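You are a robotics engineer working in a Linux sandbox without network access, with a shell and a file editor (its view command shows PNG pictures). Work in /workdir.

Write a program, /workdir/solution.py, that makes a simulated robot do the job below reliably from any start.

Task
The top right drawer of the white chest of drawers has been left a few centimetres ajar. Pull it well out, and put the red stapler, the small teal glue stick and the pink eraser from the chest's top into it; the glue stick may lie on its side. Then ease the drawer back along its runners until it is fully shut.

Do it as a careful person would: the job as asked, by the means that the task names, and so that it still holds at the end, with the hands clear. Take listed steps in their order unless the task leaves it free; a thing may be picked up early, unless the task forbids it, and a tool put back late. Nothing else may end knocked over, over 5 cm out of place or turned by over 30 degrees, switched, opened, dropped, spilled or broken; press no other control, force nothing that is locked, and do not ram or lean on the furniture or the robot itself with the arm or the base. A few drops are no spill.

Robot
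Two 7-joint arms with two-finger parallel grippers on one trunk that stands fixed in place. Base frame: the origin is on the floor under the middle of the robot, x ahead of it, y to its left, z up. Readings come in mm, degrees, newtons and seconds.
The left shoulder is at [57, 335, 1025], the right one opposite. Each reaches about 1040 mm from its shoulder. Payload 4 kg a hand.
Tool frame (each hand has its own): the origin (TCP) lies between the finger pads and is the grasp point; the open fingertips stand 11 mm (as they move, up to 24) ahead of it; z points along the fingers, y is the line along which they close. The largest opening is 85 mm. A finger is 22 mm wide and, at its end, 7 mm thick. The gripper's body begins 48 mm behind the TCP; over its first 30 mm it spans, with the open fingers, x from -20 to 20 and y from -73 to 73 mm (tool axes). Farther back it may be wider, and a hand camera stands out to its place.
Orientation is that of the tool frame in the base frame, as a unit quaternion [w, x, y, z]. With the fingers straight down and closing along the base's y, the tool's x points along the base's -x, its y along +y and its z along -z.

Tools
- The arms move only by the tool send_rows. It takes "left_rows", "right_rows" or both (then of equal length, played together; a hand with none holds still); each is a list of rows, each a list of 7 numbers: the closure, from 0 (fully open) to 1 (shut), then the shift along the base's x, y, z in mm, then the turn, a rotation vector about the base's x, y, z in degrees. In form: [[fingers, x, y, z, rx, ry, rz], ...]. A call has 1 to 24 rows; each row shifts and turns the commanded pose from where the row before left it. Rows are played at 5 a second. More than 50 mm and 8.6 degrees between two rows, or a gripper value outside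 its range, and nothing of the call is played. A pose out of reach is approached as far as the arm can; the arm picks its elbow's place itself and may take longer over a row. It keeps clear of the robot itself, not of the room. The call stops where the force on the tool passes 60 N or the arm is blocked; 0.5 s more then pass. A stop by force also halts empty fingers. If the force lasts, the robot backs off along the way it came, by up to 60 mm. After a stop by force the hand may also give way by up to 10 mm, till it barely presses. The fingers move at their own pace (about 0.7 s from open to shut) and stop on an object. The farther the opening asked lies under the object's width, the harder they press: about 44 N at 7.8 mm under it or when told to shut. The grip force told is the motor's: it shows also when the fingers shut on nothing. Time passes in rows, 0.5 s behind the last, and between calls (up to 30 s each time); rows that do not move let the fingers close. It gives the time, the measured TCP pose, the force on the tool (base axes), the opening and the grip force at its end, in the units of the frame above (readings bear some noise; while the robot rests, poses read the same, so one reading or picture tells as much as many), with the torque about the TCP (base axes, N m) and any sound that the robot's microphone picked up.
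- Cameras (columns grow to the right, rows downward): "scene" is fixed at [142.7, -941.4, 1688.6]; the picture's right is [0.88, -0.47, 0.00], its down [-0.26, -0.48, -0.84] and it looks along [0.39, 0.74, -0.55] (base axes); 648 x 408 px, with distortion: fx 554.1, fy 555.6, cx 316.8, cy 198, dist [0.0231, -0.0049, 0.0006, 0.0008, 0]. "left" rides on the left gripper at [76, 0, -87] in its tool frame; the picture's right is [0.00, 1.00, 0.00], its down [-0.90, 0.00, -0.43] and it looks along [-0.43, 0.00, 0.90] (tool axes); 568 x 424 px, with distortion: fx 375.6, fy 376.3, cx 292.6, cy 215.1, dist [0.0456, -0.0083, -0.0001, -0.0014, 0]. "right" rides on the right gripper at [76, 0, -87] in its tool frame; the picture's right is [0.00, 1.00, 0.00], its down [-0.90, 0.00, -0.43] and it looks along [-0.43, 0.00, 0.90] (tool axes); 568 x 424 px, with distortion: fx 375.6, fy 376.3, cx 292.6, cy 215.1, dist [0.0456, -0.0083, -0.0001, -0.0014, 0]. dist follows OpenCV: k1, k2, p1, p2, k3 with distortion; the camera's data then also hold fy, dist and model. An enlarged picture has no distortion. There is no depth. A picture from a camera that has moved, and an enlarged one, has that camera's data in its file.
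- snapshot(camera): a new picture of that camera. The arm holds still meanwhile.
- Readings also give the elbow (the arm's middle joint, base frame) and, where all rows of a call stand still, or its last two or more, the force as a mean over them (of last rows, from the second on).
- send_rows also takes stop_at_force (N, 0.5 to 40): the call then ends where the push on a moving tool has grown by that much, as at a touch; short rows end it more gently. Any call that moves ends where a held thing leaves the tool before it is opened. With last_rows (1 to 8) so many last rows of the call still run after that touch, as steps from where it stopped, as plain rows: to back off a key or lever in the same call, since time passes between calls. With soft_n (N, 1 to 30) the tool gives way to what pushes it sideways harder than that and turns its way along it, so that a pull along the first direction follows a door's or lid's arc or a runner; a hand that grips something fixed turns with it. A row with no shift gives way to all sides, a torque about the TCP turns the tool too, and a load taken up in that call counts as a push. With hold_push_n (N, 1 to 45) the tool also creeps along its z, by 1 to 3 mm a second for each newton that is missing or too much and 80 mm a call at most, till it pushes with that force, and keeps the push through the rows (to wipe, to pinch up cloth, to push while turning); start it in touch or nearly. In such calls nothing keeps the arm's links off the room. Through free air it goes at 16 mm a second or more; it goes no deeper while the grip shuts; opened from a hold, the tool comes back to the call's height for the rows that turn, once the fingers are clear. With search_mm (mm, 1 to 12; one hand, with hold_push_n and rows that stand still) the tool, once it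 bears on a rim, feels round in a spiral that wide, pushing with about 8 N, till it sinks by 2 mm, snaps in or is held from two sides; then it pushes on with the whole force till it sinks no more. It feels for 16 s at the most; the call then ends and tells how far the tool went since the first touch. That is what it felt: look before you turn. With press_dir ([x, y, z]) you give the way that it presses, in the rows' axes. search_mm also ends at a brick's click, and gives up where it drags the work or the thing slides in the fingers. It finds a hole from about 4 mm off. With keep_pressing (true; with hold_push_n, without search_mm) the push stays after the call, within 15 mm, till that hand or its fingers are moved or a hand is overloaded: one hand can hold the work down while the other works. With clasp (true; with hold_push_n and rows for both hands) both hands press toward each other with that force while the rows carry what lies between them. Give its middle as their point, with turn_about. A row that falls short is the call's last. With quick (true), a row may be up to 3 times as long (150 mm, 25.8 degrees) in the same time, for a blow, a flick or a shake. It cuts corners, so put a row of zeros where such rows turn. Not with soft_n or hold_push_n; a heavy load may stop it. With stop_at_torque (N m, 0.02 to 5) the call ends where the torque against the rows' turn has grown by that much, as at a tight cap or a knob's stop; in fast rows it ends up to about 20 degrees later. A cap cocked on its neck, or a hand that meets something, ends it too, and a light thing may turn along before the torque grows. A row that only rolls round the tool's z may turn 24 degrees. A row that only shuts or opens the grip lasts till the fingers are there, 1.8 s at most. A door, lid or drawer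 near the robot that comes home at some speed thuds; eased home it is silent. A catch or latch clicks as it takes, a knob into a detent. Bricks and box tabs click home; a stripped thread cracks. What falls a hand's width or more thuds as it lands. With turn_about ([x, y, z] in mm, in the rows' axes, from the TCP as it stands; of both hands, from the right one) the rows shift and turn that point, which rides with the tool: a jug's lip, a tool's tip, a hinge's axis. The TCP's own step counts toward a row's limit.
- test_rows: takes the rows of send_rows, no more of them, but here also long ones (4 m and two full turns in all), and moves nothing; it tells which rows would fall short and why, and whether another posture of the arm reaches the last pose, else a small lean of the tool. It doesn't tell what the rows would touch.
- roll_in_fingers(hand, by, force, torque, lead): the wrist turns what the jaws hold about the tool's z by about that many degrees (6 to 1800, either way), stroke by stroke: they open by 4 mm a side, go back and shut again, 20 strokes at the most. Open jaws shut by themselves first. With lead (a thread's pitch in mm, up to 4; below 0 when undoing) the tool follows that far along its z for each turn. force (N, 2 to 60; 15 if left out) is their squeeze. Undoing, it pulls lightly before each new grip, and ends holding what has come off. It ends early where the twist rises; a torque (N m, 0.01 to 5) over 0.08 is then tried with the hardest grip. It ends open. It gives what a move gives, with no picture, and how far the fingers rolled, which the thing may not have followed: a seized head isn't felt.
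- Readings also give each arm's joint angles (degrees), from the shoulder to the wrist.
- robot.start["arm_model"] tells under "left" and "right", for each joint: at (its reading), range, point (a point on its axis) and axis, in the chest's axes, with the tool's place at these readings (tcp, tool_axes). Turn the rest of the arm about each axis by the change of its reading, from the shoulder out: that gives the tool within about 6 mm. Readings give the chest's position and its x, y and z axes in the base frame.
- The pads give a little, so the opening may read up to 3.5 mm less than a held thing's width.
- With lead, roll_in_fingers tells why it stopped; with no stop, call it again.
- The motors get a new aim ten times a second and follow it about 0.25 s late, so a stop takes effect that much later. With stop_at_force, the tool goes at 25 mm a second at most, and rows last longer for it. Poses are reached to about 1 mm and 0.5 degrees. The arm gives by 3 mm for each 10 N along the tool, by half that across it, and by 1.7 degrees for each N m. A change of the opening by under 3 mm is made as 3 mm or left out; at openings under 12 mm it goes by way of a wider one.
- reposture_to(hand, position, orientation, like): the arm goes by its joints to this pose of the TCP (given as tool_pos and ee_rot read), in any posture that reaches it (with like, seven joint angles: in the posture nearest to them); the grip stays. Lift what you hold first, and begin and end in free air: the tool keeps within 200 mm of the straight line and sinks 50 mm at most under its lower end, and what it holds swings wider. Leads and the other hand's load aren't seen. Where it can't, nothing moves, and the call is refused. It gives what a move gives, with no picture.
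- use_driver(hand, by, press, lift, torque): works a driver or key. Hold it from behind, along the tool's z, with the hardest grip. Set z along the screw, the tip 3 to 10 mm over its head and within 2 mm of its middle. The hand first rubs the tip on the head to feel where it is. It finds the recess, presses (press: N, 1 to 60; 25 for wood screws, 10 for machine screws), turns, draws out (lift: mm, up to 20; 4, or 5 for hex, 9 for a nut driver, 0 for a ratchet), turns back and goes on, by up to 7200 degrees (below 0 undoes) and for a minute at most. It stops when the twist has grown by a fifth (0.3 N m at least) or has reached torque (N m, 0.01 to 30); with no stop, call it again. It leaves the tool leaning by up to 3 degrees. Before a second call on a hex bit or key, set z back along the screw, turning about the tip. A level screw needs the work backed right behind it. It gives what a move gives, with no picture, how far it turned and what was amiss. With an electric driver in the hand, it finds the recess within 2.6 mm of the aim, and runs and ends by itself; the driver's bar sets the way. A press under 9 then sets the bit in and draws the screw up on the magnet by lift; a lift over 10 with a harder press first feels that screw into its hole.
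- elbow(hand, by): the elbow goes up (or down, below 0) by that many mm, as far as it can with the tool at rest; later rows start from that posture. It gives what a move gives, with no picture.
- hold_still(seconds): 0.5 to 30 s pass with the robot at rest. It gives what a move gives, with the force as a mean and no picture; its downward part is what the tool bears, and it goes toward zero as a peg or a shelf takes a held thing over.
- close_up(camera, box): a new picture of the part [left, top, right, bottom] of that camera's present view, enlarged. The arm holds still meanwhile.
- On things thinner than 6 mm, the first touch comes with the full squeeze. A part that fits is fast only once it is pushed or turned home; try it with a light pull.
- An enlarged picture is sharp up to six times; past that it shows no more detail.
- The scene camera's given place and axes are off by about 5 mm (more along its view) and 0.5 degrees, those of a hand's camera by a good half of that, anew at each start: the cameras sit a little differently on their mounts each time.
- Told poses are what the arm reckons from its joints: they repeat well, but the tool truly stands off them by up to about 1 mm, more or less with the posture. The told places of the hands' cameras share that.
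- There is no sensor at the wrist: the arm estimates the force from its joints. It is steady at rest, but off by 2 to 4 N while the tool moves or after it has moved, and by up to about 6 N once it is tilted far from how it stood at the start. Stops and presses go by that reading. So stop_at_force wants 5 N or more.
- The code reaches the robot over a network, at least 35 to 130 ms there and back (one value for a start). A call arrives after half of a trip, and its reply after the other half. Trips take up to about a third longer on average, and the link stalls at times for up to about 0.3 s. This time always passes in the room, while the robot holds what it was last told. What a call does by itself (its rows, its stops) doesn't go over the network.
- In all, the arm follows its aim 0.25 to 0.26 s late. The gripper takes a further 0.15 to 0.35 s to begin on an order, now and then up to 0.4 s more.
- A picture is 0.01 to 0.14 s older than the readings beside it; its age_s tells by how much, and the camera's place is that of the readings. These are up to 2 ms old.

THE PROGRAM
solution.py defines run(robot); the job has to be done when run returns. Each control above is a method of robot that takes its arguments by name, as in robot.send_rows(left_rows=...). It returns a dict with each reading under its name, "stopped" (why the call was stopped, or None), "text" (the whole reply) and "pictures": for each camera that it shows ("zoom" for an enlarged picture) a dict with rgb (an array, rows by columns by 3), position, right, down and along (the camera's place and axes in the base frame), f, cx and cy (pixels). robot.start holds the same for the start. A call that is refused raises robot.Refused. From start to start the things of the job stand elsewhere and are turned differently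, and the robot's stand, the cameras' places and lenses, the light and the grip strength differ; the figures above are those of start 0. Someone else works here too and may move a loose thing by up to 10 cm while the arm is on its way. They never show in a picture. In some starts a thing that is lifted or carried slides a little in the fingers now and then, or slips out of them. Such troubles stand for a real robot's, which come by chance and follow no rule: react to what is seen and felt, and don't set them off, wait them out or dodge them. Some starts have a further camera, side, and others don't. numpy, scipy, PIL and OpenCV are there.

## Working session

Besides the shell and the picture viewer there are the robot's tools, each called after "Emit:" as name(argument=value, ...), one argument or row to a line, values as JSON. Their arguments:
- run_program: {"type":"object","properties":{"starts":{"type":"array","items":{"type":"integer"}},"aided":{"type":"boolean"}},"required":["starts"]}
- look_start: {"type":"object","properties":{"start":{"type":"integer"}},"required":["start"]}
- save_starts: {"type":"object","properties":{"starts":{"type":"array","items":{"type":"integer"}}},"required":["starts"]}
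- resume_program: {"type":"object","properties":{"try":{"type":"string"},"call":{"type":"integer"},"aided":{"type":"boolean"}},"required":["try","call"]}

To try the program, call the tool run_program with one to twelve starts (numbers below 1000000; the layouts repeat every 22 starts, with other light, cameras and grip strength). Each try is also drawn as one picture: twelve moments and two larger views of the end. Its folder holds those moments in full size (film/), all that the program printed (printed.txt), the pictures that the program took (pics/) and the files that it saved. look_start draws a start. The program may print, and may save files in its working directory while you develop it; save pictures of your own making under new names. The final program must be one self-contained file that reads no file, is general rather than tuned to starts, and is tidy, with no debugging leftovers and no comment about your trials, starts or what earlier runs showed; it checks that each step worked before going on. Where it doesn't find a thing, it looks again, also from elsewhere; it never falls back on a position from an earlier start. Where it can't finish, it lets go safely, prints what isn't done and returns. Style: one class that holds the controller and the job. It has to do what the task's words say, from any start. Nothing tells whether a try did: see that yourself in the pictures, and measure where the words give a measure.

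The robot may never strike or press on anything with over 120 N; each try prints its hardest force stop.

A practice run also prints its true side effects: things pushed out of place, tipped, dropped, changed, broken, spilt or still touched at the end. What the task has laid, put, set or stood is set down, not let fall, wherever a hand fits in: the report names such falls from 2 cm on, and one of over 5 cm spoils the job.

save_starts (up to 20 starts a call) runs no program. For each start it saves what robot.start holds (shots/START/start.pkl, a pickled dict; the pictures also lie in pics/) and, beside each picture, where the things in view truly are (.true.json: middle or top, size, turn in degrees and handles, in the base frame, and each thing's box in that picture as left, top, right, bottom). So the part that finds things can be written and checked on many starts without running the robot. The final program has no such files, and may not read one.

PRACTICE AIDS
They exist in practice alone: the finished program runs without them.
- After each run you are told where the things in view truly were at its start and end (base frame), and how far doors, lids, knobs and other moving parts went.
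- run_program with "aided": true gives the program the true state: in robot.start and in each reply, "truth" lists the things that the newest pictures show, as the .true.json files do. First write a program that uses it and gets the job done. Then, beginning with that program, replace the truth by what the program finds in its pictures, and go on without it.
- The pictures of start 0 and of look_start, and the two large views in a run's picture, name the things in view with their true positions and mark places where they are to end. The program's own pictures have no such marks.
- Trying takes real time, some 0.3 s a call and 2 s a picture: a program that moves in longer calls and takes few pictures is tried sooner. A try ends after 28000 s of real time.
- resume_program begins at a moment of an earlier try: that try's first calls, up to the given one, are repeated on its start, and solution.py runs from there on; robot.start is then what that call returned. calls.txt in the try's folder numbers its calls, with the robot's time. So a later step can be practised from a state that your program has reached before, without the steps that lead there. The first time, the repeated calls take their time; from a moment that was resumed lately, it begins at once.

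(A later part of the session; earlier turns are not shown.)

```bash
cd /workdir/dev && ls && cat build.sh && cat src/1head.py src/2arm.py
```

```text
a1.py
a2.py
a3.py
a4.py
a5.py
a6.py
a7.py
a8.py
a9.py
b1.py
b2.py
boot.txt
build.sh
c1.py
calib.pkl
common.py
edge.py
explib.py
fake.py
kin.py
m1.png
m2.png
main.py
mk.sh
mont.py
o1.txt
o2.txt
r_fill.txt
r_shut.txt
src
summ.py
t1.py
t2.py
t3.py
tail_aided.py
tail_boot.py
tail_log.py
tail_probe.py
tail_x.py
v0.py
v1.py
v2.py
v3.py
v4.py
v5.py
v6.py
v7.py
v8.py
w1.py
w2.py
#!/bin/bash
cd /workdir/dev; cat src/[0-9]*.py > main.py; cat main.py $1 > ../solution.py; python -m py_compile ../solution.py && wc -l main.py
"""Open the top right drawer, put the stapler, glue stick and eraser into it, and ease it shut.

Lengths are in mm, angles in degrees. A pose is a pair (position, rotation matrix) in the base
frame. The chest's frame has its origin on the floor under the middle of the shut drawer's handle,
u to the right, v into the chest and z up.
"""
import contextlib
import itertools
from collections import Counter
from types import SimpleNamespace as Record

import cv2
import numpy as np
from scipy.optimize import least_squares, minimize
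from scipy.spatial.transform import Rotation

HANDS = ("left", "right")
WANTED = ("stapler", "glue stick", "eraser")
UP = np.array([0.0, 0.0, 1.0])
OPEN = 85.0
STANDBY = np.array([-12.0, -22.0, 0.0, 92.0, 0.0, 50.0, 0.0])
# High postures with the elbow up, swung inward and swung outward.
HOVERS = np.array([[0, 6, 0, 70, 0, 68, 0], [55, 17, 80, 70, -30, 72, 20], [-55, 17, -80, 70, 30, 72, -20]], float)
CAMERA_PLACE = np.array([76.7, 0.0, -87.4])
CAMERA_AXES = np.array([[0, 1, 0], [-0.9023, 0, -0.4311], [-0.4311, 0, 0.9023]])

# The chest, in its own frame.
TOP, FLOOR, BAR = 900.0, 730.0, 786.5
LEFT, RIGHT, FRONT, BACK = -745.5, 255.5, 26.0, 475.0
FACE, PANEL, INSIDE = 38.0, 243.0, 199.5
WELL_OUT = 305


def turn(axis, angle):
    """The rotation matrix for an angle about the x, y or z axis."""
    return Rotation.from_euler(axis, angle, degrees=True).as_matrix()


def aim(tilt, heading):
    """The tool leaning by tilt from straight down toward heading, its camera on that side."""
    return turn("z", heading) @ turn("y", -tilt) @ np.diag([1.0, -1.0, -1.0])


def block(x0, x1, y0, y1, z0, z1):
    """The corners of a box."""
    return np.array(list(itertools.product((x0, x1), (y0, y1), (z0, z1))), float)


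def drum(radius, z0, z1, top_radius=None):
    """Points on the two rims of an upright cylinder or cone."""
    ring = np.linspace(0, 2 * np.pi, 16, endpoint=False)
    return np.array([[r * np.cos(a), r * np.sin(a), z] for a in ring
                     for r, z in ((radius, z0), (top_radius or radius, z1))])


def cover():
    """The outline of the stapler's red cover; its hinge is at +x."""
    sections = (-66, 11, 47, 59), (-42, 17, 47, 62), (-22, 17, 45, 63), (56, 17, 33, 46), (69, 13, 29, 43)
    return np.array([[x, side * y, z] for x, half, low, high in sections for side in (1, -1)
                     for y, z in ((half, low), (half, high - 5), (half - 7, high))], float)


def rest(paint, boxes, grips=(), circular=False, fill=0.5, odds=1.0):
    """One way in which a thing can rest, in a frame on the surface under its middle.

    paint: the outline of its coloured part; boxes: the room that it takes; grips: (place along x,
    height, width, heading of the tool); circular: its turn about the vertical does not matter;
    fill: half of the share of the outline that has the colour; odds: how usual this way is.
    """
    return Record(paint=paint, boxes=boxes, grips=grips, circular=circular, fill=fill, odds=odds)


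COLOURS = {"stapler": "red", "glue stick": "teal", "eraser": "pink",
           "hole punch": "dark", "glue bottle": "purple", "brushes": "thin red"}
RESTS = {
    "stapler": [
        rest(cover(), [(-75, 10, -19, 19, 0, 64), (0, 75, -19, 19, 0, 57)],
             [(s * x, 46 - 0.12 * s * x, 35.5, 90 + 90 * s) for x in (0, 15, 30, 45) for s in (1, -1)]),
    ] + [
        rest((cover() - [0, 0, 30]) @ turn("x", 90 * s).T + [0, 0, 19], [(-75, 75, -32, 32, 0, 38)],
             [(45, 20, 50, 180), (45, 20, 50, 0)], odds=0.85) for s in (1, -1)
    ],
    "glue stick": [
        rest(drum(11.5, 61, 96), [(-12.5, 12.5, -12.5, 12.5, 0, 97)], [(0, 74, 25, 0)], circular=True),
        rest(drum(11.5, -17.5, 17.5) @ turn("y", 90).T + [0, 0, 12.5], [(-79, 79, -12.5, 12.5, 0, 25)],
             [(0, 12, 25, 0), (0, 12, 25, 180)], odds=0.9),
    ],
    "eraser": [
        rest(block(-22.5, 22.5, -10, 10, 2, 12), [(-22.5, 22.5, -10, 10, 0, 12)],
             [(0, 6, 20, 0), (0, 6, 20, 180), (0, 6, 45, 90), (0, 6, 45, 270)]),
    ] + [
        rest(block(-x, x, -6, 6, 2, z), [(-x, x, -6, 6, 0, z)], [(0, z - 15, 12, 0), (0, z - 15, 12, 180)], odds=0.93)
        for x, z in ((22.5, 20), (10, 45))
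    ],
    "hole punch": [rest(np.r_[block(-57, 57, -51, 51, 0, 12), block(-54, 54, -44, 40, 12, 39),
                              block(-54, 54, -44, -44, 12, 72)], [(-60, 60, -56, 56, 0, 80)])],
    "glue bottle": [rest(np.r_[drum(14, 135, 144), drum(2, 144, 172)],
                         [(-35, 35, -35, 35, 0, 135), (-18, 18, -18, 18, 0, 178)], circular=True)],
    "brushes": [rest(np.concatenate([block(x - 3, x + 3, y - 3, y + 3, z, z) for x, y, z in
                                     ((-8, -2, 30), (12, 8, 30), (-18, 26, 173), (29, 11, 173))]),
                     [(-42, 42, -42, 42, 0, 155), (-53, 63, -46, 70, 130, 245)], fill=0.22)],
}


class DrawerJob:
    """Finds the chest and the things on it, plans the arms' paths and does the job."""

    def __init__(self, robot):
        self.robot = robot
        self.now = robot.start
        self.closure = {hand: 0.0 for hand in HANDS}
        self.arms = {hand: self.read_arm(hand) for hand in HANDS}
        self.mounts = {camera: np.zeros(6) for camera in ("scene", "side", *HANDS)}
        self.origin, self.yaw, self.axes = np.zeros(3), 0.0, np.eye(3)
        self.drawn, self.shut = 0.0, False
        self.things = {}
        self.laid = set()
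        self.tried = Counter()

    def to_base(self, points):
        return np.asarray(points, float) @ self.axes.T + self.origin

    def to_chest(self, points):
        return (np.asarray(points, float) - self.origin) @ self.axes

    # ---- The arms ----

    def read_arm(self, hand):
        model, start = self.robot.start["arm_model"][hand], self.robot.start
        axes, trunk = np.array(start["chest axes"]), np.array(start["chest position"])
        points = np.array(model["point"]) @ axes + trunk
        pivots = np.array(model["axis"]) @ axes
        limits = np.array(model["range"], float)
        limits[3, 0] = 12.0  # An arm that is almost straight follows its rows badly.
        return Record(at=np.array(model["at"]), limits=limits, points=points, shoulder=points[1],
                      pivots=pivots / np.linalg.norm(pivots, axis=1)[:, None],
                      tcp=np.array(model["tcp"]) @ axes + trunk,
                      tool=(np.array(model["tool_axes"]) @ axes).T)

    def forward(self, hand, joints):
        """The tool's position and rotation, and each joint's point and axis."""
        arm, rotation, shift = self.arms[hand], np.eye(3), np.zeros(3)
        points, pivots = [], []
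        for point, pivot, angle in zip(arm.points, arm.pivots, np.radians(joints - arm.at)):
            points.append(rotation @ point + shift)
            pivots.append(rotation @ pivot)
            rotation = rotation @ cv2.Rodrigues(pivot * angle)[0]
            shift = points[-1] - rotation @ point
        return rotation @ arm.tcp + shift, rotation @ arm.tool, np.array(points), np.array(pivots)

    def joints(self, hand):
        return np.array(self.now[hand + "_joint angles"], float)

    def pose(self, hand):
        w, x, y, z = self.now[hand + "_ee_rot"]
        return np.array(self.now[hand + "_tool_pos"], float), Rotation.from_quat([x, y, z, w]).as_matrix()

    @staticmethod
    def steps(start, end, shift_limit, turn_limit):
        """Splits a straight move into equal steps: their number, shift and rotation vector."""
        shift = end[0] - start[0]
        swing = Rotation.from_matrix(end[1] @ start[1].T).as_rotvec(degrees=True)
        count = int(max(np.linalg.norm(shift) / shift_limit, np.linalg.norm(swing) / turn_limit)) + 1
        return count, shift / count, swing / count

    def send(self, hand, rows, **options):
        """Plays rows of shift and turn with the present closure; tells whether all were played."""
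        rows = [[self.closure[hand], *map(float, row)] for row in rows]
        for first in range(0, len(rows), 24):
            self.now = self.robot.send_rows(**{hand + "_rows": rows[first:first + 24]}, **options)
            if self.now["stopped"]:
                return False
        return True

    def move(self, hand, path, pace=40.0, slack=8.0, **options):
        """Moves straight from pose to pose; tells whether the tool arrived."""
        for goal in path:
            count, shift, swing = self.steps(self.pose(hand), goal, pace, min(8.0, pace / 4))
            if not self.send(hand, [[*shift, *swing]] * count, **options):
                return False
            if np.linalg.norm(self.pose(hand)[0] - goal[0]) > slack:
                return False
        return True

    def set_opening(self, hand, opening):
        """Drives the fingers to an opening and gives the one that they reach."""
        self.closure[hand] = float(np.clip(1 - opening / OPEN, 0, 1))
        self.send(hand, [np.zeros(6)])
        return self.now[hand + "_width"]

    def reposture(self, hand, joints):
        """Takes the arm by its joints to one of its postures high above the furniture."""
        position, rotation = self.forward(hand, joints)[:2]
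        x, y, z, w = Rotation.from_matrix(rotation).as_quat().tolist()
        self.now = self.robot.reposture_to(hand=hand, position=position.tolist(), orientation=[w, x, y, z],
                                           like=joints.tolist())

    def facing(self, hand, posture, point):
        """A high posture, swung about the shoulder toward a point."""
        arm = self.arms[hand]
        x, y, _ = point - arm.shoulder
        swing = np.clip(np.degrees(np.arctan2(y, x)), -65, 65) * np.sign(arm.pivots[0, 2])
        return posture + swing * np.eye(7)[0]

    def hover(self, hand, posture, pose):
        """A high posture made to face a pose, with the wrist already turned for it."""
        joints = self.facing(hand, posture, pose[0] - 150 * pose[1][:, 2])
        _, rotation, _, pivots = self.forward(hand, joints)
        left = rotation.T @ pose[1]
        spin = np.degrees(np.arctan2(left[1, 0] - left[0, 1], left[0, 0] + left[1, 1]))
        joints[6] = np.clip(joints[6] + spin * np.sign(pivots[6] @ rotation[:, 2]), -150, 150)
        return joints

    def descend(self, hand, route, opening):
        """Goes from standby down a planned route; tells whether the tool arrived."""
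        self.set_opening(hand, opening)
        self.reposture(hand, route.first)
        return self.move(hand, route.path)

    def withdraw(self, hand):
        """Takes the empty hand up and back to standby."""
        for _ in range(3):
            if self.pose(hand)[0][2] < 1220:
                opening = self.now[hand + "_width"]
                self.move(hand, self.route_up(hand, self.joints(hand), opening, self.solids(hand, self.drawn)).path)
        if self.pose(hand)[0][2] < 1220:
            raise RuntimeError(f"the {hand} arm cannot withdraw")
        self.reposture(hand, STANDBY)
```

```bash
cd /workdir/dev && cat src/3plan.py
```

```text
    # ---- Room for the arms ----

    @staticmethod
    def solid(box, origin, yaw, weight=1.0):
        """An upright box, or a cylinder if its foot is square. Gaps to it count weight times their size."""
        low, high = np.array(box[0::2], float), np.array(box[1::2], float)
        half = (high - low) / 2
        radius = half[0] if half[0] == half[1] else 0.0
        return [*(origin + turn("z", yaw) @ (low + half)), half[0] - radius, half[1] - radius, half[2],
                radius, np.radians(yaw), weight]

    def thing_solids(self, thing, weight):
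        return [self.solid(box, thing.position, thing.yaw, weight) for box in thing.rest.boxes]

    def robot_solids(self):
        """The robot's stand: its plate and head, its pole and the arms' feet."""
        boxes = (-90, 160, -460, 460, 700, 740), (-110, 55, -95, 95, 1450, 1650)
        posts = (-92, -28, -32, 32, 740, 1500), (8, 112, 278, 382, 740, 1080), (8, 112, -382, -278, 740, 1080)
        return [self.solid(box, np.zeros(3), 0) for box in boxes + posts]

    def solids(self, hand, drawn, without=None):
        """All that this arm must keep clear of, with the drawer drawn out that far."""
        face = FACE - drawn
        boxes = [((LEFT, RIGHT, FRONT - 2, BACK, TOP - 22, TOP), 8), ((LEFT, RIGHT, FACE, BACK, 0, 870), 2),
                 ((LEFT, RIGHT, -8, FACE, 0, 620), 1), ((-580, -400, -8, FACE, 775, 798), 1),
                 ((-2000, LEFT - 40, 0, BACK, 0, 1200), 1), ((-2000, 700, 490, 700, 0, 2500), 0.8),
                 ((470, 700, -2000, 700, 0, 2500), 0.6),
                 ((-PANEL, PANEL, face, face + 18, 693, 877), 3),
                 ((-INSIDE, INSIDE, face + 18, face + 30, 715, 850), 1.5),
                 ((-INSIDE, INSIDE, face + 18, FACE + 50, 715, FLOOR), 8)]
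        for u in (1, -1):
            boxes += [((205.5 * u - 6, 205.5 * u + 6, face + 18, FACE + 50, 715, 850), 1.5),
                      ((64 * u - 5, 64 * u + 5, -drawn - 6, face, BAR - 6, BAR + 6), 2)]
        rows = [self.solid(box, self.origin, self.yaw, weight) for box, weight in boxes] + self.robot_solids()
        for name, thing in self.things.items():
            if name != without and (thing.position[2] == TOP or drawn == self.drawn):
                rows += self.thing_solids(thing, 1.0)
        for x, y, z, radius in self.body(HANDS[hand == "left"])[::2]:
            size = max(radius, 30) + 15
            rows.append([x, y, z, 0, 0, size, size, 0, 0.7])
        return rows

    @staticmethod
    def fingertip(opening):
        """How far the fingertips stand ahead of the TCP."""
        return 24 - 13 * (opening / OPEN) ** 2.6

    def hand_spheres(self, opening):
        """The hand and the wrist as spheres (x, y, z, radius) in the tool frame."""
        y, tip = opening / 2, self.fingertip(opening)
        quarter = [(7, y + 3.5, tip - 3.5, 3.5), (6.5, y + 4.5, tip - 14, 4.5), (5, y + 6, tip - 25, 6),
                   (5, y + 7, tip - 36, 7), (10, y + 6, tip - 54, 10), (10, y / 2 + 6, -54, 11)]
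        half = [(0, y + 21, tip - 53, 13), (0, y / 2 + 40, tip - 73, 14), (0, 55, -66 - opening / 4, 14),
                (0, 25, -85, 23), (58, 24, -153, 25)]
        middle = [(0, 0, -66, 22), (-38, 0, -104, 24), (83, 0, -100, 25), (55, 0, -112, 20)]
        middle += [(0, 0, z, 42) for z in (-122, -155, -190, -225)] + [(0, 0, -265, 47), (0, 0, -309, 54)]
        return np.array([(a * x, b * y, z, r) for x, y, z, r in quarter for a in (1, -1) for b in (1, -1)]
                        + [(x, b * y, z, r) for x, y, z, r in half for b in (1, -1)] + middle, float)

    @staticmethod
    def load_spheres(grasp):
        """The held thing as spheres in the tool frame, a little above its own underside."""
        spheres = []
        for box in grasp.thing.rest.boxes:
            low, high = np.array(box[0::2], float) + [0, 0, 4], np.array(box[1::2], float)
            radius = min(14.0, (high - low).min() / 2)
            spans = [np.linspace(a + radius, b - radius, int(np.ceil((b - a - 2 * radius) / 24)) + 1)
                     for a, b in zip(low, high)]
            spheres += [[*((np.array(centre) - grasp.spot) @ aim(grasp.tilt, grasp.axis)), radius]
                        for centre in itertools.product(*spans)]
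        return np.array(spheres)

    @staticmethod
    def carried(spheres, positions, rotations):
        """Spheres of the tool frame in the base frame, for each of many poses."""
        centres = spheres[:, :3] @ np.swapaxes(rotations, 1, 2) + positions[:, None]
        return np.dstack([centres, np.tile(spheres[:, 3], (len(centres), 1))])

    @staticmethod
    def arm_spheres(points):
        """The forearm and the upper arm's far half, from the joints' points."""
        shoulder, elbow, wrist = points[1], points[3], points[5]
        centres = [elbow + (wrist - elbow) * part for part in (0, 0.2, 0.4, 0.6, 0.8)]
        centres += [elbow + (shoulder - elbow) * part for part in (0.2, 0.4)]
        return np.c_[centres, np.full(len(centres), 60.0)]

    def body(self, hand):
        """The whole arm as it stands now, as spheres."""
        position, rotation = self.pose(hand)
        spheres = self.carried(self.hand_spheres(self.now[hand + "_width"]), position[None], rotation[None])
        return np.r_[spheres[0], self.arm_spheres(self.forward(hand, self.joints(hand))[2])]

    @staticmethod
    def clearance(spheres, solids):
        """The least weighted gap between each set of spheres and the solids."""
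        x, y, z, radius = np.moveaxis(spheres, -1, 0)
        low, high = (f(spheres[..., :3].reshape(-1, 3), axis=0) for f in (np.min, np.max))
        least = np.full(x.shape, 99.0)
        for cx, cy, cz, hx, hy, hz, rounding, yaw, weight in solids:
            reach = np.array([np.hypot(hx, hy) + rounding] * 2 + [hz]) + 120
            if np.any(low - reach > (cx, cy, cz)) or np.any(high + reach < (cx, cy, cz)):
                continue
            c, s = np.cos(yaw), np.sin(yaw)
            along, across = abs(c * (x - cx) + s * (y - cy)) - hx, abs(c * (y - cy) - s * (x - cx)) - hy
            side = np.hypot(np.maximum(along, 0), np.maximum(across, 0)) - rounding
            gap = np.hypot(np.maximum(side, 0), np.maximum(abs(z - cz) - hz, 0)) - radius
            least = np.minimum(least, gap * weight)
        return least.min(axis=-1)

    @staticmethod
    def risk(margin):
        """The cost of a margin: nothing from 30 on, and forbidding near 0."""
        return np.where(margin < 3, np.inf, np.maximum(30 - margin, 0) ** 2 / 60)

    def follow(self, hand, joints, path, spheres, solids):
        """Predicts the arm's way along a path: the joints at its end, and its least margin."""
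        position, rotation, points, pivots = self.forward(hand, joints)
        start, limits, margin, trace = (position, rotation), self.arms[hand].limits, 99.0, []
        for goal in path:
            count, shift, swing = self.steps(start, goal, 20.0, 5.0)
            for step in range(1, count + 1):
                target = start[0] + shift * step, cv2.Rodrigues(np.radians(swing * step))[0] @ start[1]
                for _ in range(2):
                    error = np.r_[target[0] - position, 300 * cv2.Rodrigues(target[1] @ rotation.T)[0][:, 0]]
                    slope = np.c_[np.cross(pivots, position - points), 300 * pivots]
                    joints = joints + np.degrees(slope @ np.linalg.solve(slope.T @ slope + 200 * np.eye(6), error))
                    position, rotation, points, pivots = self.forward(hand, joints)
                margin = min(margin, 3 * np.minimum(joints - limits[:, 0], limits[:, 1] - joints).min() - 6)
                if margin < -5 or np.linalg.norm(target[0] - position) > 6:
                    return joints, -99.0
                trace.append((position, rotation, self.arm_spheres(points)))
            start = goal
        positions, rotations, arms = map(np.array, zip(*trace))
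        spheres = np.concatenate([self.carried(spheres, positions, rotations), arms], axis=1)
        return joints, min(margin, self.clearance(spheres, solids).min())

    def wrist_distance(self, hand, positions, rotations):
        return np.linalg.norm(positions - 309.4 * rotations[..., 2] - self.arms[hand].shoulder, axis=-1)

    def raised(self, hand, pose, lift):
        """A pose shifted by lift, and drawn toward the shoulder where it would be out of reach."""
        position = pose[0] + lift
        inward = (self.arms[hand].shoulder - position) * [1, 1, 0]
        for _ in range(20):
            if self.wrist_distance(hand, position, pose[1]) > 700:
                position = position + 10 * inward / np.linalg.norm(inward)
        return position, pose[1]

    def route(self, hand, joints, low, goal, opening, solids):
        """The best of a few ways from these joints to a goal: straight, or over a point above the low end."""
        spheres, best = self.hand_spheres(opening), None
        for lift in (None, (0, 0, 70), (0, 0, 160), (0, 0, 260), (110, 0, 200), (-110, 0, 160)):
            path = [self.raised(hand, low, np.array(lift)), goal] if lift else [goal]
            last, margin = self.follow(hand, joints, path, spheres, solids)
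            if best is None or margin > best.margin + 1:
                best = Record(margin=margin, path=path, first=joints, last=last)
            if margin >= 30:
                break
        return best

    def route_down(self, hand, posture, goal, opening, solids):
        return self.route(hand, self.hover(hand, posture, goal), goal, goal, opening, solids)

    def route_up(self, hand, joints, opening, solids):
        low = self.forward(hand, joints)[:2]
        high = self.forward(hand, self.hover(hand, HOVERS[0], low))[:2]
        return self.route(hand, joints, low, high, opening, solids)

    def strain(self, hand, positions, rotations):
        """The cost of tool poses for this arm: far or near reach, sideways lean, a turned wrist."""
        distance = self.wrist_distance(hand, positions, rotations)
        outward = (positions - self.arms[hand].shoulder) * [1, 1, 0]
        outward /= np.linalg.norm(outward, axis=1)[:, None]
        sideways = np.cross(UP, outward)
        lean = np.sum(rotations[..., 2] * sideways, axis=1) ** 2
        lean += 4 * np.minimum(np.sum(rotations[..., 2] * outward, axis=1), 0) ** 2
        cost = (np.maximum(distance - 670, 0) / 30) ** 2 + (np.maximum(380 - distance, 0) / 50) ** 2
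        cost += 3 * lean + 0.25 * (1 + np.sum(rotations[..., 1] * sideways, axis=1)) ** 3
        return np.where((distance > 722) | (distance < 270), np.inf, cost)

    def rank(self, hand, poses, spheres, solids):
        """The cost of standing at each of many poses."""
        positions, rotations = map(np.array, zip(*poses))
        cost = self.strain(hand, positions, rotations)
        near = np.isfinite(cost)
        if near.any():
            cost[near] += self.risk(self.clearance(self.carried(spheres, positions[near], rotations[near]), solids))
        return cost

    # ---- Planning the drawer's moves ----

    def handle_pose(self, hold, drawn):
        """The tool on the handle, closing across the bar."""
        rotation = aim(hold.pitch, self.yaw + 90) @ turn("z", hold.spin) @ turn("y", hold.lean)
        return self.to_base((hold.u, -drawn, BAR)) - 4 * rotation[:, 2], rotation

    @staticmethod
    def backed(pose, back, up=0.0):
        return pose[0] - back * pose[1][:, 2] + up * UP, pose[1]

    def plan_slide(self, ideal, goals):
        """The best hold on the handle for sliding the drawer to one of the goals, near the ideal."""
        spheres, options = self.hand_spheres(34), []
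        for hand, goal in itertools.product(HANDS, goals):
            holds = [Record(hand=hand, goal=goal, u=u, pitch=pitch, spin=spin, lean=lean)
                     for u, pitch, spin, lean in itertools.product(
                         (0, -30, 30), (35, 45, 55, 70, 85), (90, -90), (0, 15, -15, 30, -30, 45, -45))]
            costs = sum(self.rank(hand, [self.handle_pose(hold, drawn) for hold in holds], spheres,
                                  self.solids(hand, drawn)) for drawn in (self.drawn, goal))
            options += [(cost + ((goal - ideal) / 14) ** 2 + (hold.lean / 30) ** 2 + abs(hold.u) / 60
                         + ((hold.pitch - 45) / 14) ** 2 + 8 * self.tried[hand, hold.pitch, hold.spin], hold)
                        for cost, hold in zip(costs, holds) if np.isfinite(cost)]
        best = Record(cost=np.inf)
        for (cost, hold), posture in itertools.product(sorted(options, key=lambda option: option[0])[:150], HOVERS):
            cost, hand = cost + (posture[0] != 0), hold.hand
            if cost >= best.cost:
                continue
            before, after = self.solids(hand, self.drawn), self.solids(hand, hold.goal)
            first, last = self.handle_pose(hold, self.drawn), self.handle_pose(hold, hold.goal)
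            route = self.route_down(hand, posture, self.backed(first, 70), 34, before)
            joints, take = self.follow(hand, route.last, [first], spheres, before)
            joints, slide = self.follow(hand, joints, [last], spheres, self.robot_solids())
            joints, leave = self.follow(hand, joints, [last, self.backed(last, 38)], spheres, after)
            margin = min(route.margin, take, slide, leave)
            if cost + self.risk(margin) < best.cost:
                cost += self.risk(min(margin, self.route_up(hand, joints, 34, after).margin))
                if cost < best.cost:
                    best = Record(cost=cost, hold=hold, route=route)
        return best if np.isfinite(best.cost) else None

    def free_travel(self):
        """How far the drawer can come out and stay clear of the robot's stand, the farthest first."""
        def margin(drawn):
            front = [[*self.to_base((u, FACE - drawn, 735)), 1] for u in np.linspace(-PANEL, PANEL, 25)]
            front += [[*self.to_base((u, -drawn, BAR)), 6] for u in (-85, 0, 85)]
            return self.clearance(np.array(front), self.robot_solids())

        return [drawn for drawn in range(WELL_OUT, 180, -10) if margin(drawn) > 20][:7]

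    # ---- Planning a thing's way ----

    def grasp_pose(self, grasp):
        thing = grasp.thing
        return (thing.position + turn("z", thing.yaw) @ grasp.spot,
                aim(grasp.tilt, thing.yaw + grasp.axis + grasp.skew))

    def laid_at(self, grasp, pose):
        """The held thing as it stands when the tool is at a pose. Closing takes the skew out."""
        yaw = np.degrees(np.arctan2(pose[1][0, 1], -pose[1][1, 1])) - grasp.axis
        return Record(name=grasp.thing.name, rest=grasp.thing.rest, yaw=yaw,
                      position=np.round(pose[0] - turn("z", yaw) @ grasp.spot, 1))

    def grasps(self, thing):
        """The grasps on a thing that have room, with their costs, the best first."""
        circular, options = thing.rest.circular, []
        skews = range(0, 360, 15) if circular else (0, 8, -8, 16, -16, 24, -24, 32, -32)
        for hand, room in itertools.product(HANDS, (24, 44)):
            solids = self.solids(hand, self.drawn, thing.name) + self.thing_solids(thing, 2.0)
            for x, height, width, axis in thing.rest.grips:
                opening, grasps = min(width + room, OPEN), []
                for tilt, skew in itertools.product((0, 12, 24, 36, 45, 54, 62, 70, 78), skews):
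                    lowest = self.fingertip(width) * np.cos(np.radians(tilt)) + 9.5 * np.sin(np.radians(tilt))
                    grasps.append(Record(hand=hand, thing=thing, spot=np.array([x, 0, max(height, lowest + 2.5)]),
                                         width=width, opening=opening, axis=axis, tilt=tilt, skew=skew))
                costs = self.rank(hand, [self.grasp_pose(g) for g in grasps], self.hand_spheres(opening), solids)
                options += [(cost + (x / 40) ** 2 + ((g.tilt - 15) / 40) ** 2 + (axis % 180 != 0)
                             + (0 if circular else (g.skew / 10) ** 2) + 4 * self.tried[thing.name, hand, g.tilt], g)
                            for cost, g in zip(costs, grasps) if np.isfinite(cost)]
        return sorted(options, key=lambda option: option[0])

    def places(self, grasp, level):
        """Poses for setting the held thing down in the drawer or on the top, with their costs."""
        hand, front = grasp.hand, FACE + 30 - self.drawn
        if level == FLOOR:
            spots = itertools.product(np.linspace(-160, 160, 9), np.linspace(front + 35, FRONT - 38, 5))
        else:
            spots = itertools.product(np.linspace(-560, 160, 13), (120, 165, 210))
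        poses = [(self.to_base((u, v, level + grasp.spot[2])), aim(grasp.tilt, self.yaw + heading))
                 for u, v in spots for heading in range(-45, 181, 15)]
        solids, load = self.solids(hand, self.drawn, grasp.thing.name), self.load_spheres(grasp)
        spheres = np.r_[self.hand_spheres(grasp.width + 20), load]
        costs = self.rank(hand, poses, spheres, solids)
        costs += self.rank(hand, [self.backed(pose, 0, 90) for pose in poses], spheres, solids) / 2
        start, options = self.grasp_pose(grasp), []
        for cost, pose in zip(costs, poses):
            if np.isfinite(cost):
                cost += np.linalg.norm(pose[0] - start[0]) / 400 + (1 - pose[1][:, 1] @ start[1][:, 1]) / 2
                if level == TOP:
                    cost += (np.linalg.norm((pose[0] - self.arms[hand].shoulder)[:2]) - 540) ** 2 / 4000
                options.append((cost, pose))
        return sorted(options, key=lambda option: option[0])

    def carries(self, start, end):
        """Paths from a grasp to a place, low ones first, that stay over the top and the open drawer."""
        (u0, v0, z0), (u1, v1, z1) = self.to_chest(start[0]), self.to_chest(end[0])
        gates = [None]
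        if v0 > FRONT > v1 and max(abs(u0 + (u1 - u0) * (v0 - v) / (v0 - v1)) for v in (FRONT, min(v0, 90))) > 160:
            gates = [(np.clip(u0, -130, 130), v) for v in (130, 80)]
        for height, gate in itertools.product((35, 90, 130, 210), gates):
            z = max(z0, z1) + height
            path = [(start[0] + (z - z0) * UP, start[1]), (end[0] + (z - z1) * UP, end[1])]
            if gate:
                swing = Rotation.from_matrix(end[1] @ start[1].T).as_rotvec()
                path.insert(1, (self.to_base((*gate, z)), cv2.Rodrigues(swing / 2)[0] @ start[1]))
            yield height / 50, path

    def check_take(self, grasp, joints):
        """The joints and the margin for going from before a thing to the grasp on it."""
        solids = self.solids(grasp.hand, self.drawn, grasp.thing.name) + self.thing_solids(grasp.thing, 2.0)
        return self.follow(grasp.hand, joints, [self.grasp_pose(grasp)], self.hand_spheres(grasp.opening), solids)

    def plan_carry(self, grasp, joints, level, budget=np.inf):
        """The best way from a grasp to a place on that level, and away from the thing again."""
        hand, best = grasp.hand, None
        solids = self.solids(hand, self.drawn, grasp.thing.name)
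        spheres = np.r_[self.hand_spheres(grasp.width), self.load_spheres(grasp)]
        for place_cost, place in self.places(grasp, level)[:8]:
            for path_cost, path in self.carries(self.grasp_pose(grasp), place):
                if place_cost + path_cost >= budget:
                    break
                lifted, rise = self.follow(hand, joints, path[:1], self.hand_spheres(grasp.width), solids)
                end, margin = self.follow(hand, lifted, path[1:] + [place], spheres, solids)
                margin = min(rise, margin)
                if place_cost + path_cost + self.risk(margin) >= budget:
                    continue
                around = solids + self.thing_solids(self.laid_at(grasp, place), 3.0)
                for back in (0, 40, 90):
                    away = self.backed(place, back, 100 - back / 2)
                    leave = self.follow(hand, end, [away], self.hand_spheres(grasp.width + 20), around)[1]
                    cost = place_cost + path_cost + self.risk(min(margin, leave))
                    if cost < budget:
                        best, budget = Record(cost=cost, path=path, place=place, away=away), cost
        return best

    def plan_transfer(self, thing, level, budget=np.inf):
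        """The best grasp on a thing for bringing it to the drawer's floor or to an easier place on the top."""
        best, tried = None, []
        for cost, grasp in self.grasps(thing):
            if cost + 1.5 >= budget or len(tried) >= 40:
                break
            hand, kind = grasp.hand, (grasp.hand, grasp.tilt, grasp.axis)
            if tried.count(kind) >= 4:
                continue
            tried.append(kind)
            before = self.backed(self.grasp_pose(grasp), 65, 55)
            solids = self.solids(hand, self.drawn)
            for posture in HOVERS:
                route = self.route_down(hand, posture, before, grasp.opening, solids)
                joints, take = self.check_take(grasp, route.last)
                so_far = cost + (posture[0] != 0) + self.risk(min(route.margin, take))
                carry = self.plan_carry(grasp, joints, level, budget - so_far) if so_far + 1.5 < budget else None
                if carry:
                    budget = so_far + carry.cost
                    best = Record(cost=budget, grasp=grasp, route=route, level=level)
                if np.isfinite(so_far) and route.margin > 25:
                    break
        return best

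    def plan_nudge(self, thing):
        """A way to come astride a thing that stands on edge, and to tip it over with the side of a finger."""
        for _, grasp in self.grasps(thing)[:30]:
            hand, solids = grasp.hand, self.solids(grasp.hand, self.drawn, thing.name)
            astride = self.backed(self.grasp_pose(grasp), 0, 11)
            for posture, side in itertools.product(HOVERS, (1, -1)):
                route = self.route_down(hand, posture, self.backed(astride, 65, 55), grasp.opening, solids)
                pushed = astride[0] + side * (grasp.opening / 2 + 9) * astride[1][:, 1], astride[1]
                path = [astride, pushed, self.backed(pushed, 20, 50)]
                margin = self.follow(hand, route.last, path, self.hand_spheres(grasp.opening), solids)[1]
                if min(route.margin, margin) > 12:
                    return Record(grasp=grasp, route=route, path=path)
        return None
```

```bash
cd /workdir/dev && cat src/4see.py
```

```text
    # ---- Pictures ----

    def photograph(self, camera):
        return self.make_view(camera, self.robot.snapshot(camera=camera)["pictures"][camera])

    @staticmethod
    def colour_masks(rgb):
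        """Where each colour shows, judged against the picture's own white."""
        unclipped = rgb[rgb.max(axis=2) < 250]
        white = np.median(unclipped[unclipped[:, 1] >= np.percentile(unclipped[:, 1], 60)], axis=0)
        light = np.log(rgb / white + 0.05)
        warm, cool, bright = light[..., 0] - light[..., 1], light[..., 2] - light[..., 1], light.mean(axis=2)
        red = (warm > 0.4) & (abs(cool) < 0.2)
        pink = np.where(rgb[..., 0] > 249, warm > 0.045, (warm > 0.11) & (cool > 0.012) & (cool < 0.6 * warm))
        return {"red": red, "teal": (warm < -0.25) & (abs(cool) < 0.18), "purple": (cool > 0.28) & (warm > 0.1),
                "pink": pink & (bright > -0.8) & (cv2.dilate(red.astype(np.uint8), np.ones((5, 5))) == 0),
                "thin red": cv2.morphologyEx(warm, cv2.MORPH_TOPHAT, np.ones((9, 9))) > 0.15,
                "dark": (bright < -0.55) & (abs(warm) < 0.12) & (abs(cool) < 0.12)}

    def make_view(self, camera, picture):
        """A picture with its camera, its colour masks, and the pixels that the robot leaves free."""
        rgb = cv2.GaussianBlur(picture["rgb"].astype(np.float32), (0, 0), 0.8)
        view = Record(camera=camera, shade=np.log(rgb.mean(axis=2) + 30), masks=self.colour_masks(rgb),
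                      free=np.ones(rgb.shape[:2], np.uint8), position=np.array(picture["position"], float),
                      axes=np.array([picture[axis] for axis in ("right", "down", "along")], float),
                      focus=np.array([picture["f"], picture.get("fy", picture["f"])]),
                      centre=np.array([picture["cx"], picture["cy"]]),
                      lens=np.array(picture.get("dist", np.zeros(5)), float),
                      fingers=self.pose(camera) if camera in HANDS and self.now[camera + "_width"] > 84 else None)
        for hand in HANDS:
            spheres = self.body(hand)
            depths = (spheres[:, :3] - view.position) @ view.axes[2]
            pixels, ahead = self.project(view, spheres[:, :3])
            for pixel, radius, depth in zip(pixels[ahead], spheres[ahead, 3], depths[ahead]):
                if depth > 1.5 * radius:
                    size = int(view.focus[0] * (radius + 5) / depth)
                    cv2.circle(view.free, tuple(pixel.astype(int).tolist()), size, 0, -1)
        return view

    def camera_pose(self, view):
        """The camera's place and axes, corrected for how it sits on its mount."""
        mount = self.mounts[view.camera]
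        return view.position + mount[:3] @ view.axes, cv2.Rodrigues(np.radians(mount[3:]))[0].T @ view.axes

    def project(self, view, points):
        """The pixels of points, and which of the points lie ahead of the camera."""
        position, axes = self.camera_pose(view)
        seen = (points - position) @ axes.T
        flat = seen[:, :2] / np.maximum(seen[:, 2:], 1)
        square = np.sum(flat ** 2, axis=1, keepdims=True)
        ahead = (seen[:, 2] > 15) & (square[:, 0] < 4)
        flat, square = np.clip(flat, -3, 3), np.minimum(square, 2.5)
        k1, k2, p1, p2 = view.lens[:4]
        flat = flat * (1 + k1 * square + k2 * square ** 2 + 2 * flat @ [[p2], [p1]]) + square * [p2, p1]
        return flat * view.focus + view.centre, ahead

    def unproject(self, view, pixel, height):
        """The point at a height that a pixel shows."""
        position, axes = self.camera_pose(view)
        flat = cv2.undistortPoints(((pixel - view.centre) / view.focus).reshape(1, 1, 2), np.eye(3), view.lens)
        ray = np.r_[flat.ravel(), 1] @ axes
        return position + ray * (height - position[2]) / min(ray[2], -0.01)

    @staticmethod
    def sample(image, pixels):
        """An image's values at an array of pixels; 0 outside of it."""
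        grid = pixels.astype(np.float32).reshape(len(pixels), -1, 2)
        return cv2.remap(image, grid, None, cv2.INTER_LINEAR).reshape(pixels.shape[:-1])

    # ---- Finding the chest ----

    def set_chest(self, x, y, yaw, drawn):
        self.origin, self.yaw, self.axes, self.drawn = np.array([x, y, 0.0]), yaw, turn("z", yaw), drawn

    @staticmethod
    def pieces(edges, length):
        """Cuts edges (start, end, way to the bright side) into pieces: start, end and a point on that side."""
        found = []
        for start, end, bright in np.array(edges, float):
            cuts = np.linspace(start, end, max(round(np.linalg.norm(end - start) / length), 1) + 1)
            found += [(a, b, (a + b + bright) / 2) for a, b in zip(cuts, cuts[1:])]
        return np.array(found)

    def finger_edges(self):
        """The edges of the fully open fingers that the hand's camera sees, in the tool frame."""
        edges = [((10, 45.3, -24), (10, 45.3, 6), (0, 1, 0)), ((10, 50.6, -24), (10, 50.6, 0), (0, -1, 0)),
                 ((10, 45.1, -26.2), (10, 48.6, -26.2), (0, 0, 1)), ((9.5, 43.1, 9.2), (9.5, 48.1, 9.2), (0, 0, 1)),
                 ((-6, 42.6, 9.4), (7, 42.6, 9.4), (0, -1, 0)), ((-10, 42.6, -20), (-10, 42.6, 4), (-1, 0, 0))]
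        return self.pieces(np.r_[edges, np.array(edges) * [1, -1, 1]], 7)

    def chest_edges(self):
        """Edges of the top and of the shut drawer's panel in the chest's frame, and which of them slide."""
        bevel, low, far, back = TOP - 6, TOP - 20, BACK - 1, FACE + 18
        fixed = self.pieces([
            ((LEFT, FRONT, bevel), (RIGHT, FRONT, bevel), UP), ((LEFT, FRONT, low), (RIGHT, FRONT, low), UP),
            ((LEFT, far, TOP), (RIGHT, far, TOP), (0, -1, 0)), ((LEFT, FRONT, TOP), (LEFT, far, TOP), (1, 0, 0)),
            ((RIGHT, FRONT, TOP), (RIGHT, far, TOP), (-1, 0, 0))], 35)
        sliding = self.pieces([
            ((-PANEL, back, 876), (PANEL, back, 876), (0, -1, 0)), ((-PANEL, FACE, 875), (PANEL, FACE, 875), (0, 1, 0)),
            ((PANEL, FACE, 705), (PANEL, FACE, 870), (-1, 0, 0)), ((-PANEL, FACE, 700), (PANEL, FACE, 700), UP)], 35)
        return np.r_[fixed, sliding], np.arange(len(fixed) + len(sliding)) >= len(fixed)

    def placed(self, edges, sliding):
        return self.to_base(edges - sliding[:, None, None] * [0, self.drawn, 0])

    def unhidden(self, view, points):
        """Which points neither the top, nor the drawer, nor the robot hides in a view."""
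        pixels, visible = self.project(view, points)
        visible &= self.sample(view.free, pixels) > 0
        points, face = self.to_chest(points), FACE - self.drawn
        sight = self.to_chest(view.position) - points + 1e-6
        for box in ((LEFT, RIGHT, FRONT, BACK, TOP - 20, TOP), (-PANEL, PANEL, face, face + 18, 700, 875),
                    (-211, -INSIDE, face, BACK, 715, 850), (INSIDE, 211, face, BACK, 715, 850)):
            low, high = (np.array(box[0::2]) + 0.5 - points) / sight, (np.array(box[1::2]) - 0.5 - points) / sight
            visible &= np.maximum(np.minimum(low, high).max(axis=1), 0) > np.maximum(low, high).min(axis=1)
        return visible

    def match(self, view, pieces, reach):
        """Seeks each piece within reach pixels: the pixel found, the edge's normal and its strength (0 to 1)."""
        start, end, bright = self.project(view, pieces.reshape(-1, 3))[0].reshape(-1, 3, 2).swapaxes(0, 1)
        middle, along = self.project(view, pieces[:, :2].mean(axis=1))[0], end - start
        normal = along[:, ::-1] * [-1, 1] / (np.linalg.norm(along, axis=1, keepdims=True) + 1e-9)
        normal *= np.sign(np.sum((bright - middle) * normal, axis=1, keepdims=True))
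        shifts = np.arange(-reach - 1.5, reach + 1.6, 0.5)
        grid = (middle[:, None, None] + np.linspace(-0.4, 0.4, 7)[:, None, None] * along[:, None, None]
                + shifts[:, None] * normal[:, None, None])
        profile = self.sample(view.shade, grid).mean(axis=1)
        rise, shifts = profile[:, 4:] - profile[:, :-4], shifts[2:-2]
        best = 1 + np.argmax((rise * (1 - 0.5 * (shifts / reach) ** 2))[:, 1:-1], axis=1)
        before, peak, after = (rise[np.arange(len(best)), best + step] for step in (-1, 0, 1))
        shift = shifts[best] + 0.5 * np.clip((before - after) / (2 * (before - 2 * peak + after) - 1e-9), -1, 1)
        inside = np.all((grid > 0) & (grid < np.array(view.shade.shape[::-1]) - 1), axis=(1, 2, 3))
        return middle + shift[:, None] * normal, normal, np.clip(peak / 0.12, 0, 1) * inside

    def adjust(self, views):
        """Fits the chest, the drawer and the cameras' mounts to the edges in the views.

        Gives the share of the chest's edges in view that are found where the fit puts them.
        """
        cameras = sorted({view.camera for view in views})
        spread = np.ravel([[2, 2, 3, 0.3, 0.3, 0.3] if c in HANDS else [5, 5, 8, 0.5, 0.5, 0.5] for c in cameras])
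        (edges, sliding), fingers = self.chest_edges(), self.finger_edges()

        def apply(values):
            self.set_chest(*values[:4])
            self.mounts.update(zip(cameras, values[4:].reshape(-1, 6)))

        def misses(values):
            apply(values)
            middles = self.placed(edges, sliding)[:, :2].mean(axis=1)
            terms = [values[4:] / spread, (values[:4] - guess) / [30, 30, 3, 30]]
            for view, points, chosen, (found, normal, strength), noise in matches:
                pixels = self.project(view, middles[chosen] if points is None else points)[0]
                terms.append(strength * np.sum((pixels - found) * normal, axis=1) / noise)
            return np.concatenate(terms)

        guess = np.r_[self.origin[:2], self.yaw, self.drawn]
        values = np.concatenate([guess] + [self.mounts[camera] for camera in cameras])
        for reach in (10, 7, 4, 3, 2):
            matches, placed = [], self.placed(edges, sliding)
            for view in views:
                chosen = self.unhidden(view, placed[:, :2].mean(axis=1))
                if chosen.any():
                    matches.append((view, None, chosen, self.match(view, placed[chosen], reach), 0.3 * reach))
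                if view.fingers:
                    own = fingers @ view.fingers[1].T + view.fingers[0]
                    matches.append((view, own[:, :2].mean(axis=1), None, self.match(view, own, 2 * reach), 0.6 * reach))
            values = least_squares(misses, values, loss="cauchy", max_nfev=15).x
            apply(values)
        return self.edge_support(views, self.placed(edges, sliding))

    def edge_support(self, views, pieces):
        """The mean strength of those of the edge pieces that are in view, right where they should be."""
        strengths = [np.zeros(25)]
        for view in views:
            chosen = self.unhidden(view, pieces[:, :2].mean(axis=1))
            if chosen.any():
                strengths.append(self.match(view, pieces[chosen], 0.5)[2])
        return np.concatenate(strengths).mean()

    def gap_guesses(self, views):
        """Places and turns of the chest at which the views show the long dark gap of the drawer."""
        xs, ys = np.arange(-200, 1400, 6.0), np.arange(-1100, 1100, 6.0)
        grid = np.dstack([*np.meshgrid(xs, ys), np.full((len(ys), len(xs)), 878.0)])
        total, count = 0.0, 0.5
        for view in views:
            pixels, ahead = self.project(view, grid.reshape(-1, 3))
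            pixels = np.where(ahead[:, None], pixels, -9).reshape(len(ys), len(xs), 2)
            valid = self.sample(view.free, pixels)
            dark = cv2.morphologyEx(self.sample(view.shade, pixels) * valid, cv2.MORPH_BLACKHAT, np.ones((11, 11)))
            total, count = total + np.minimum(dark, 0.7) * valid, count + valid
        darkness, peaks = (total / count).astype(np.float32), []
        x, y = np.meshgrid(*[np.arange(-55, 56) * 6.0] * 2)
        for yaw in np.arange(-90, 90, 1.5):
            u, v, _ = np.moveaxis(np.dstack([x, y, 0 * x]) @ turn("z", yaw), -1, 0)
            kernel = np.exp(-(v / 12) ** 2) * ((abs(u) < 225) - 0.7 * ((abs(u) > 245) & (abs(u) < 320)))
            score = cv2.filter2D(darkness, -1, kernel)
            rows, columns = np.nonzero((score == cv2.dilate(score, np.ones((15, 15)))) & (score > score.max() / 2))
            peaks += [(score[r, c], grid[r, c], yaw) for r, c in zip(rows, columns)]
        guesses = []
        for _, place, yaw in sorted(peaks, key=lambda peak: -peak[0]):
            if len(guesses) < 4 and all(np.linalg.norm(place - other) > 150 for other, _ in guesses):
                guesses.append((place, yaw + 180 * (turn("z", yaw)[:, 1] @ place < 0)))
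        return [(*(place - turn("z", yaw)[:, 1] * (FRONT + FACE + 18 - drawn) / 2)[:2], yaw, drawn)
                for place, yaw in guesses for drawn in (45, 70)]

    def fit_chest(self, views, guesses):
        """Takes the best fit of the chest from several guesses, and gives its support."""
        fits, mounts = [(0.0, (0.0, 0.0, 0.0, 0.0), self.mounts)], self.mounts
        for guess in guesses:
            self.mounts = dict(mounts)
            self.set_chest(*guess)
            fits.append((self.adjust(views), (*self.origin[:2], self.yaw, self.drawn), self.mounts))
        support, chest, self.mounts = max(fits, key=lambda fit: fit[0])
        self.set_chest(*chest)
        return support

    def measure_drawer(self, views):
        """Finds how far the drawer is out; keeps the old value if its edges do not show."""
        edges, sliding = self.chest_edges()
        scores = [(0.2, self.drawn)]
        for self.drawn in np.arange(0, 350, 1.5):
            scores.append((self.edge_support(views, self.placed(edges, sliding)[sliding]), self.drawn))
        self.drawn = max(scores)[1]

    def find_chest(self):
        """Takes the arms to standby and finds the chest. Gives the views of its top."""
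        first = [self.make_view(camera, picture) for camera, picture in self.robot.start["pictures"].items()]
        for hand in HANDS:
            self.reposture(hand, STANDBY)
        views = [self.photograph(hand) for hand in HANDS]
        self.fit_chest(first + views, self.gap_guesses(first + views))
        for _ in range(4):
            aimed, fresh = self.origin, self.overview()
            views += fresh
            support = self.fit_chest(views, [(*aimed[:2], self.yaw, self.drawn)] + self.gap_guesses(views))
            if support > 0.5 and np.linalg.norm(self.origin - aimed) < 50:
                return fresh
            if support <= 0.5:
                for hand in HANDS:
                    views += self.look(hand, [(x, y, TOP) for x in (450, 800) for y in (-500, 0, 500)])
        raise RuntimeError("the chest is not found")
```

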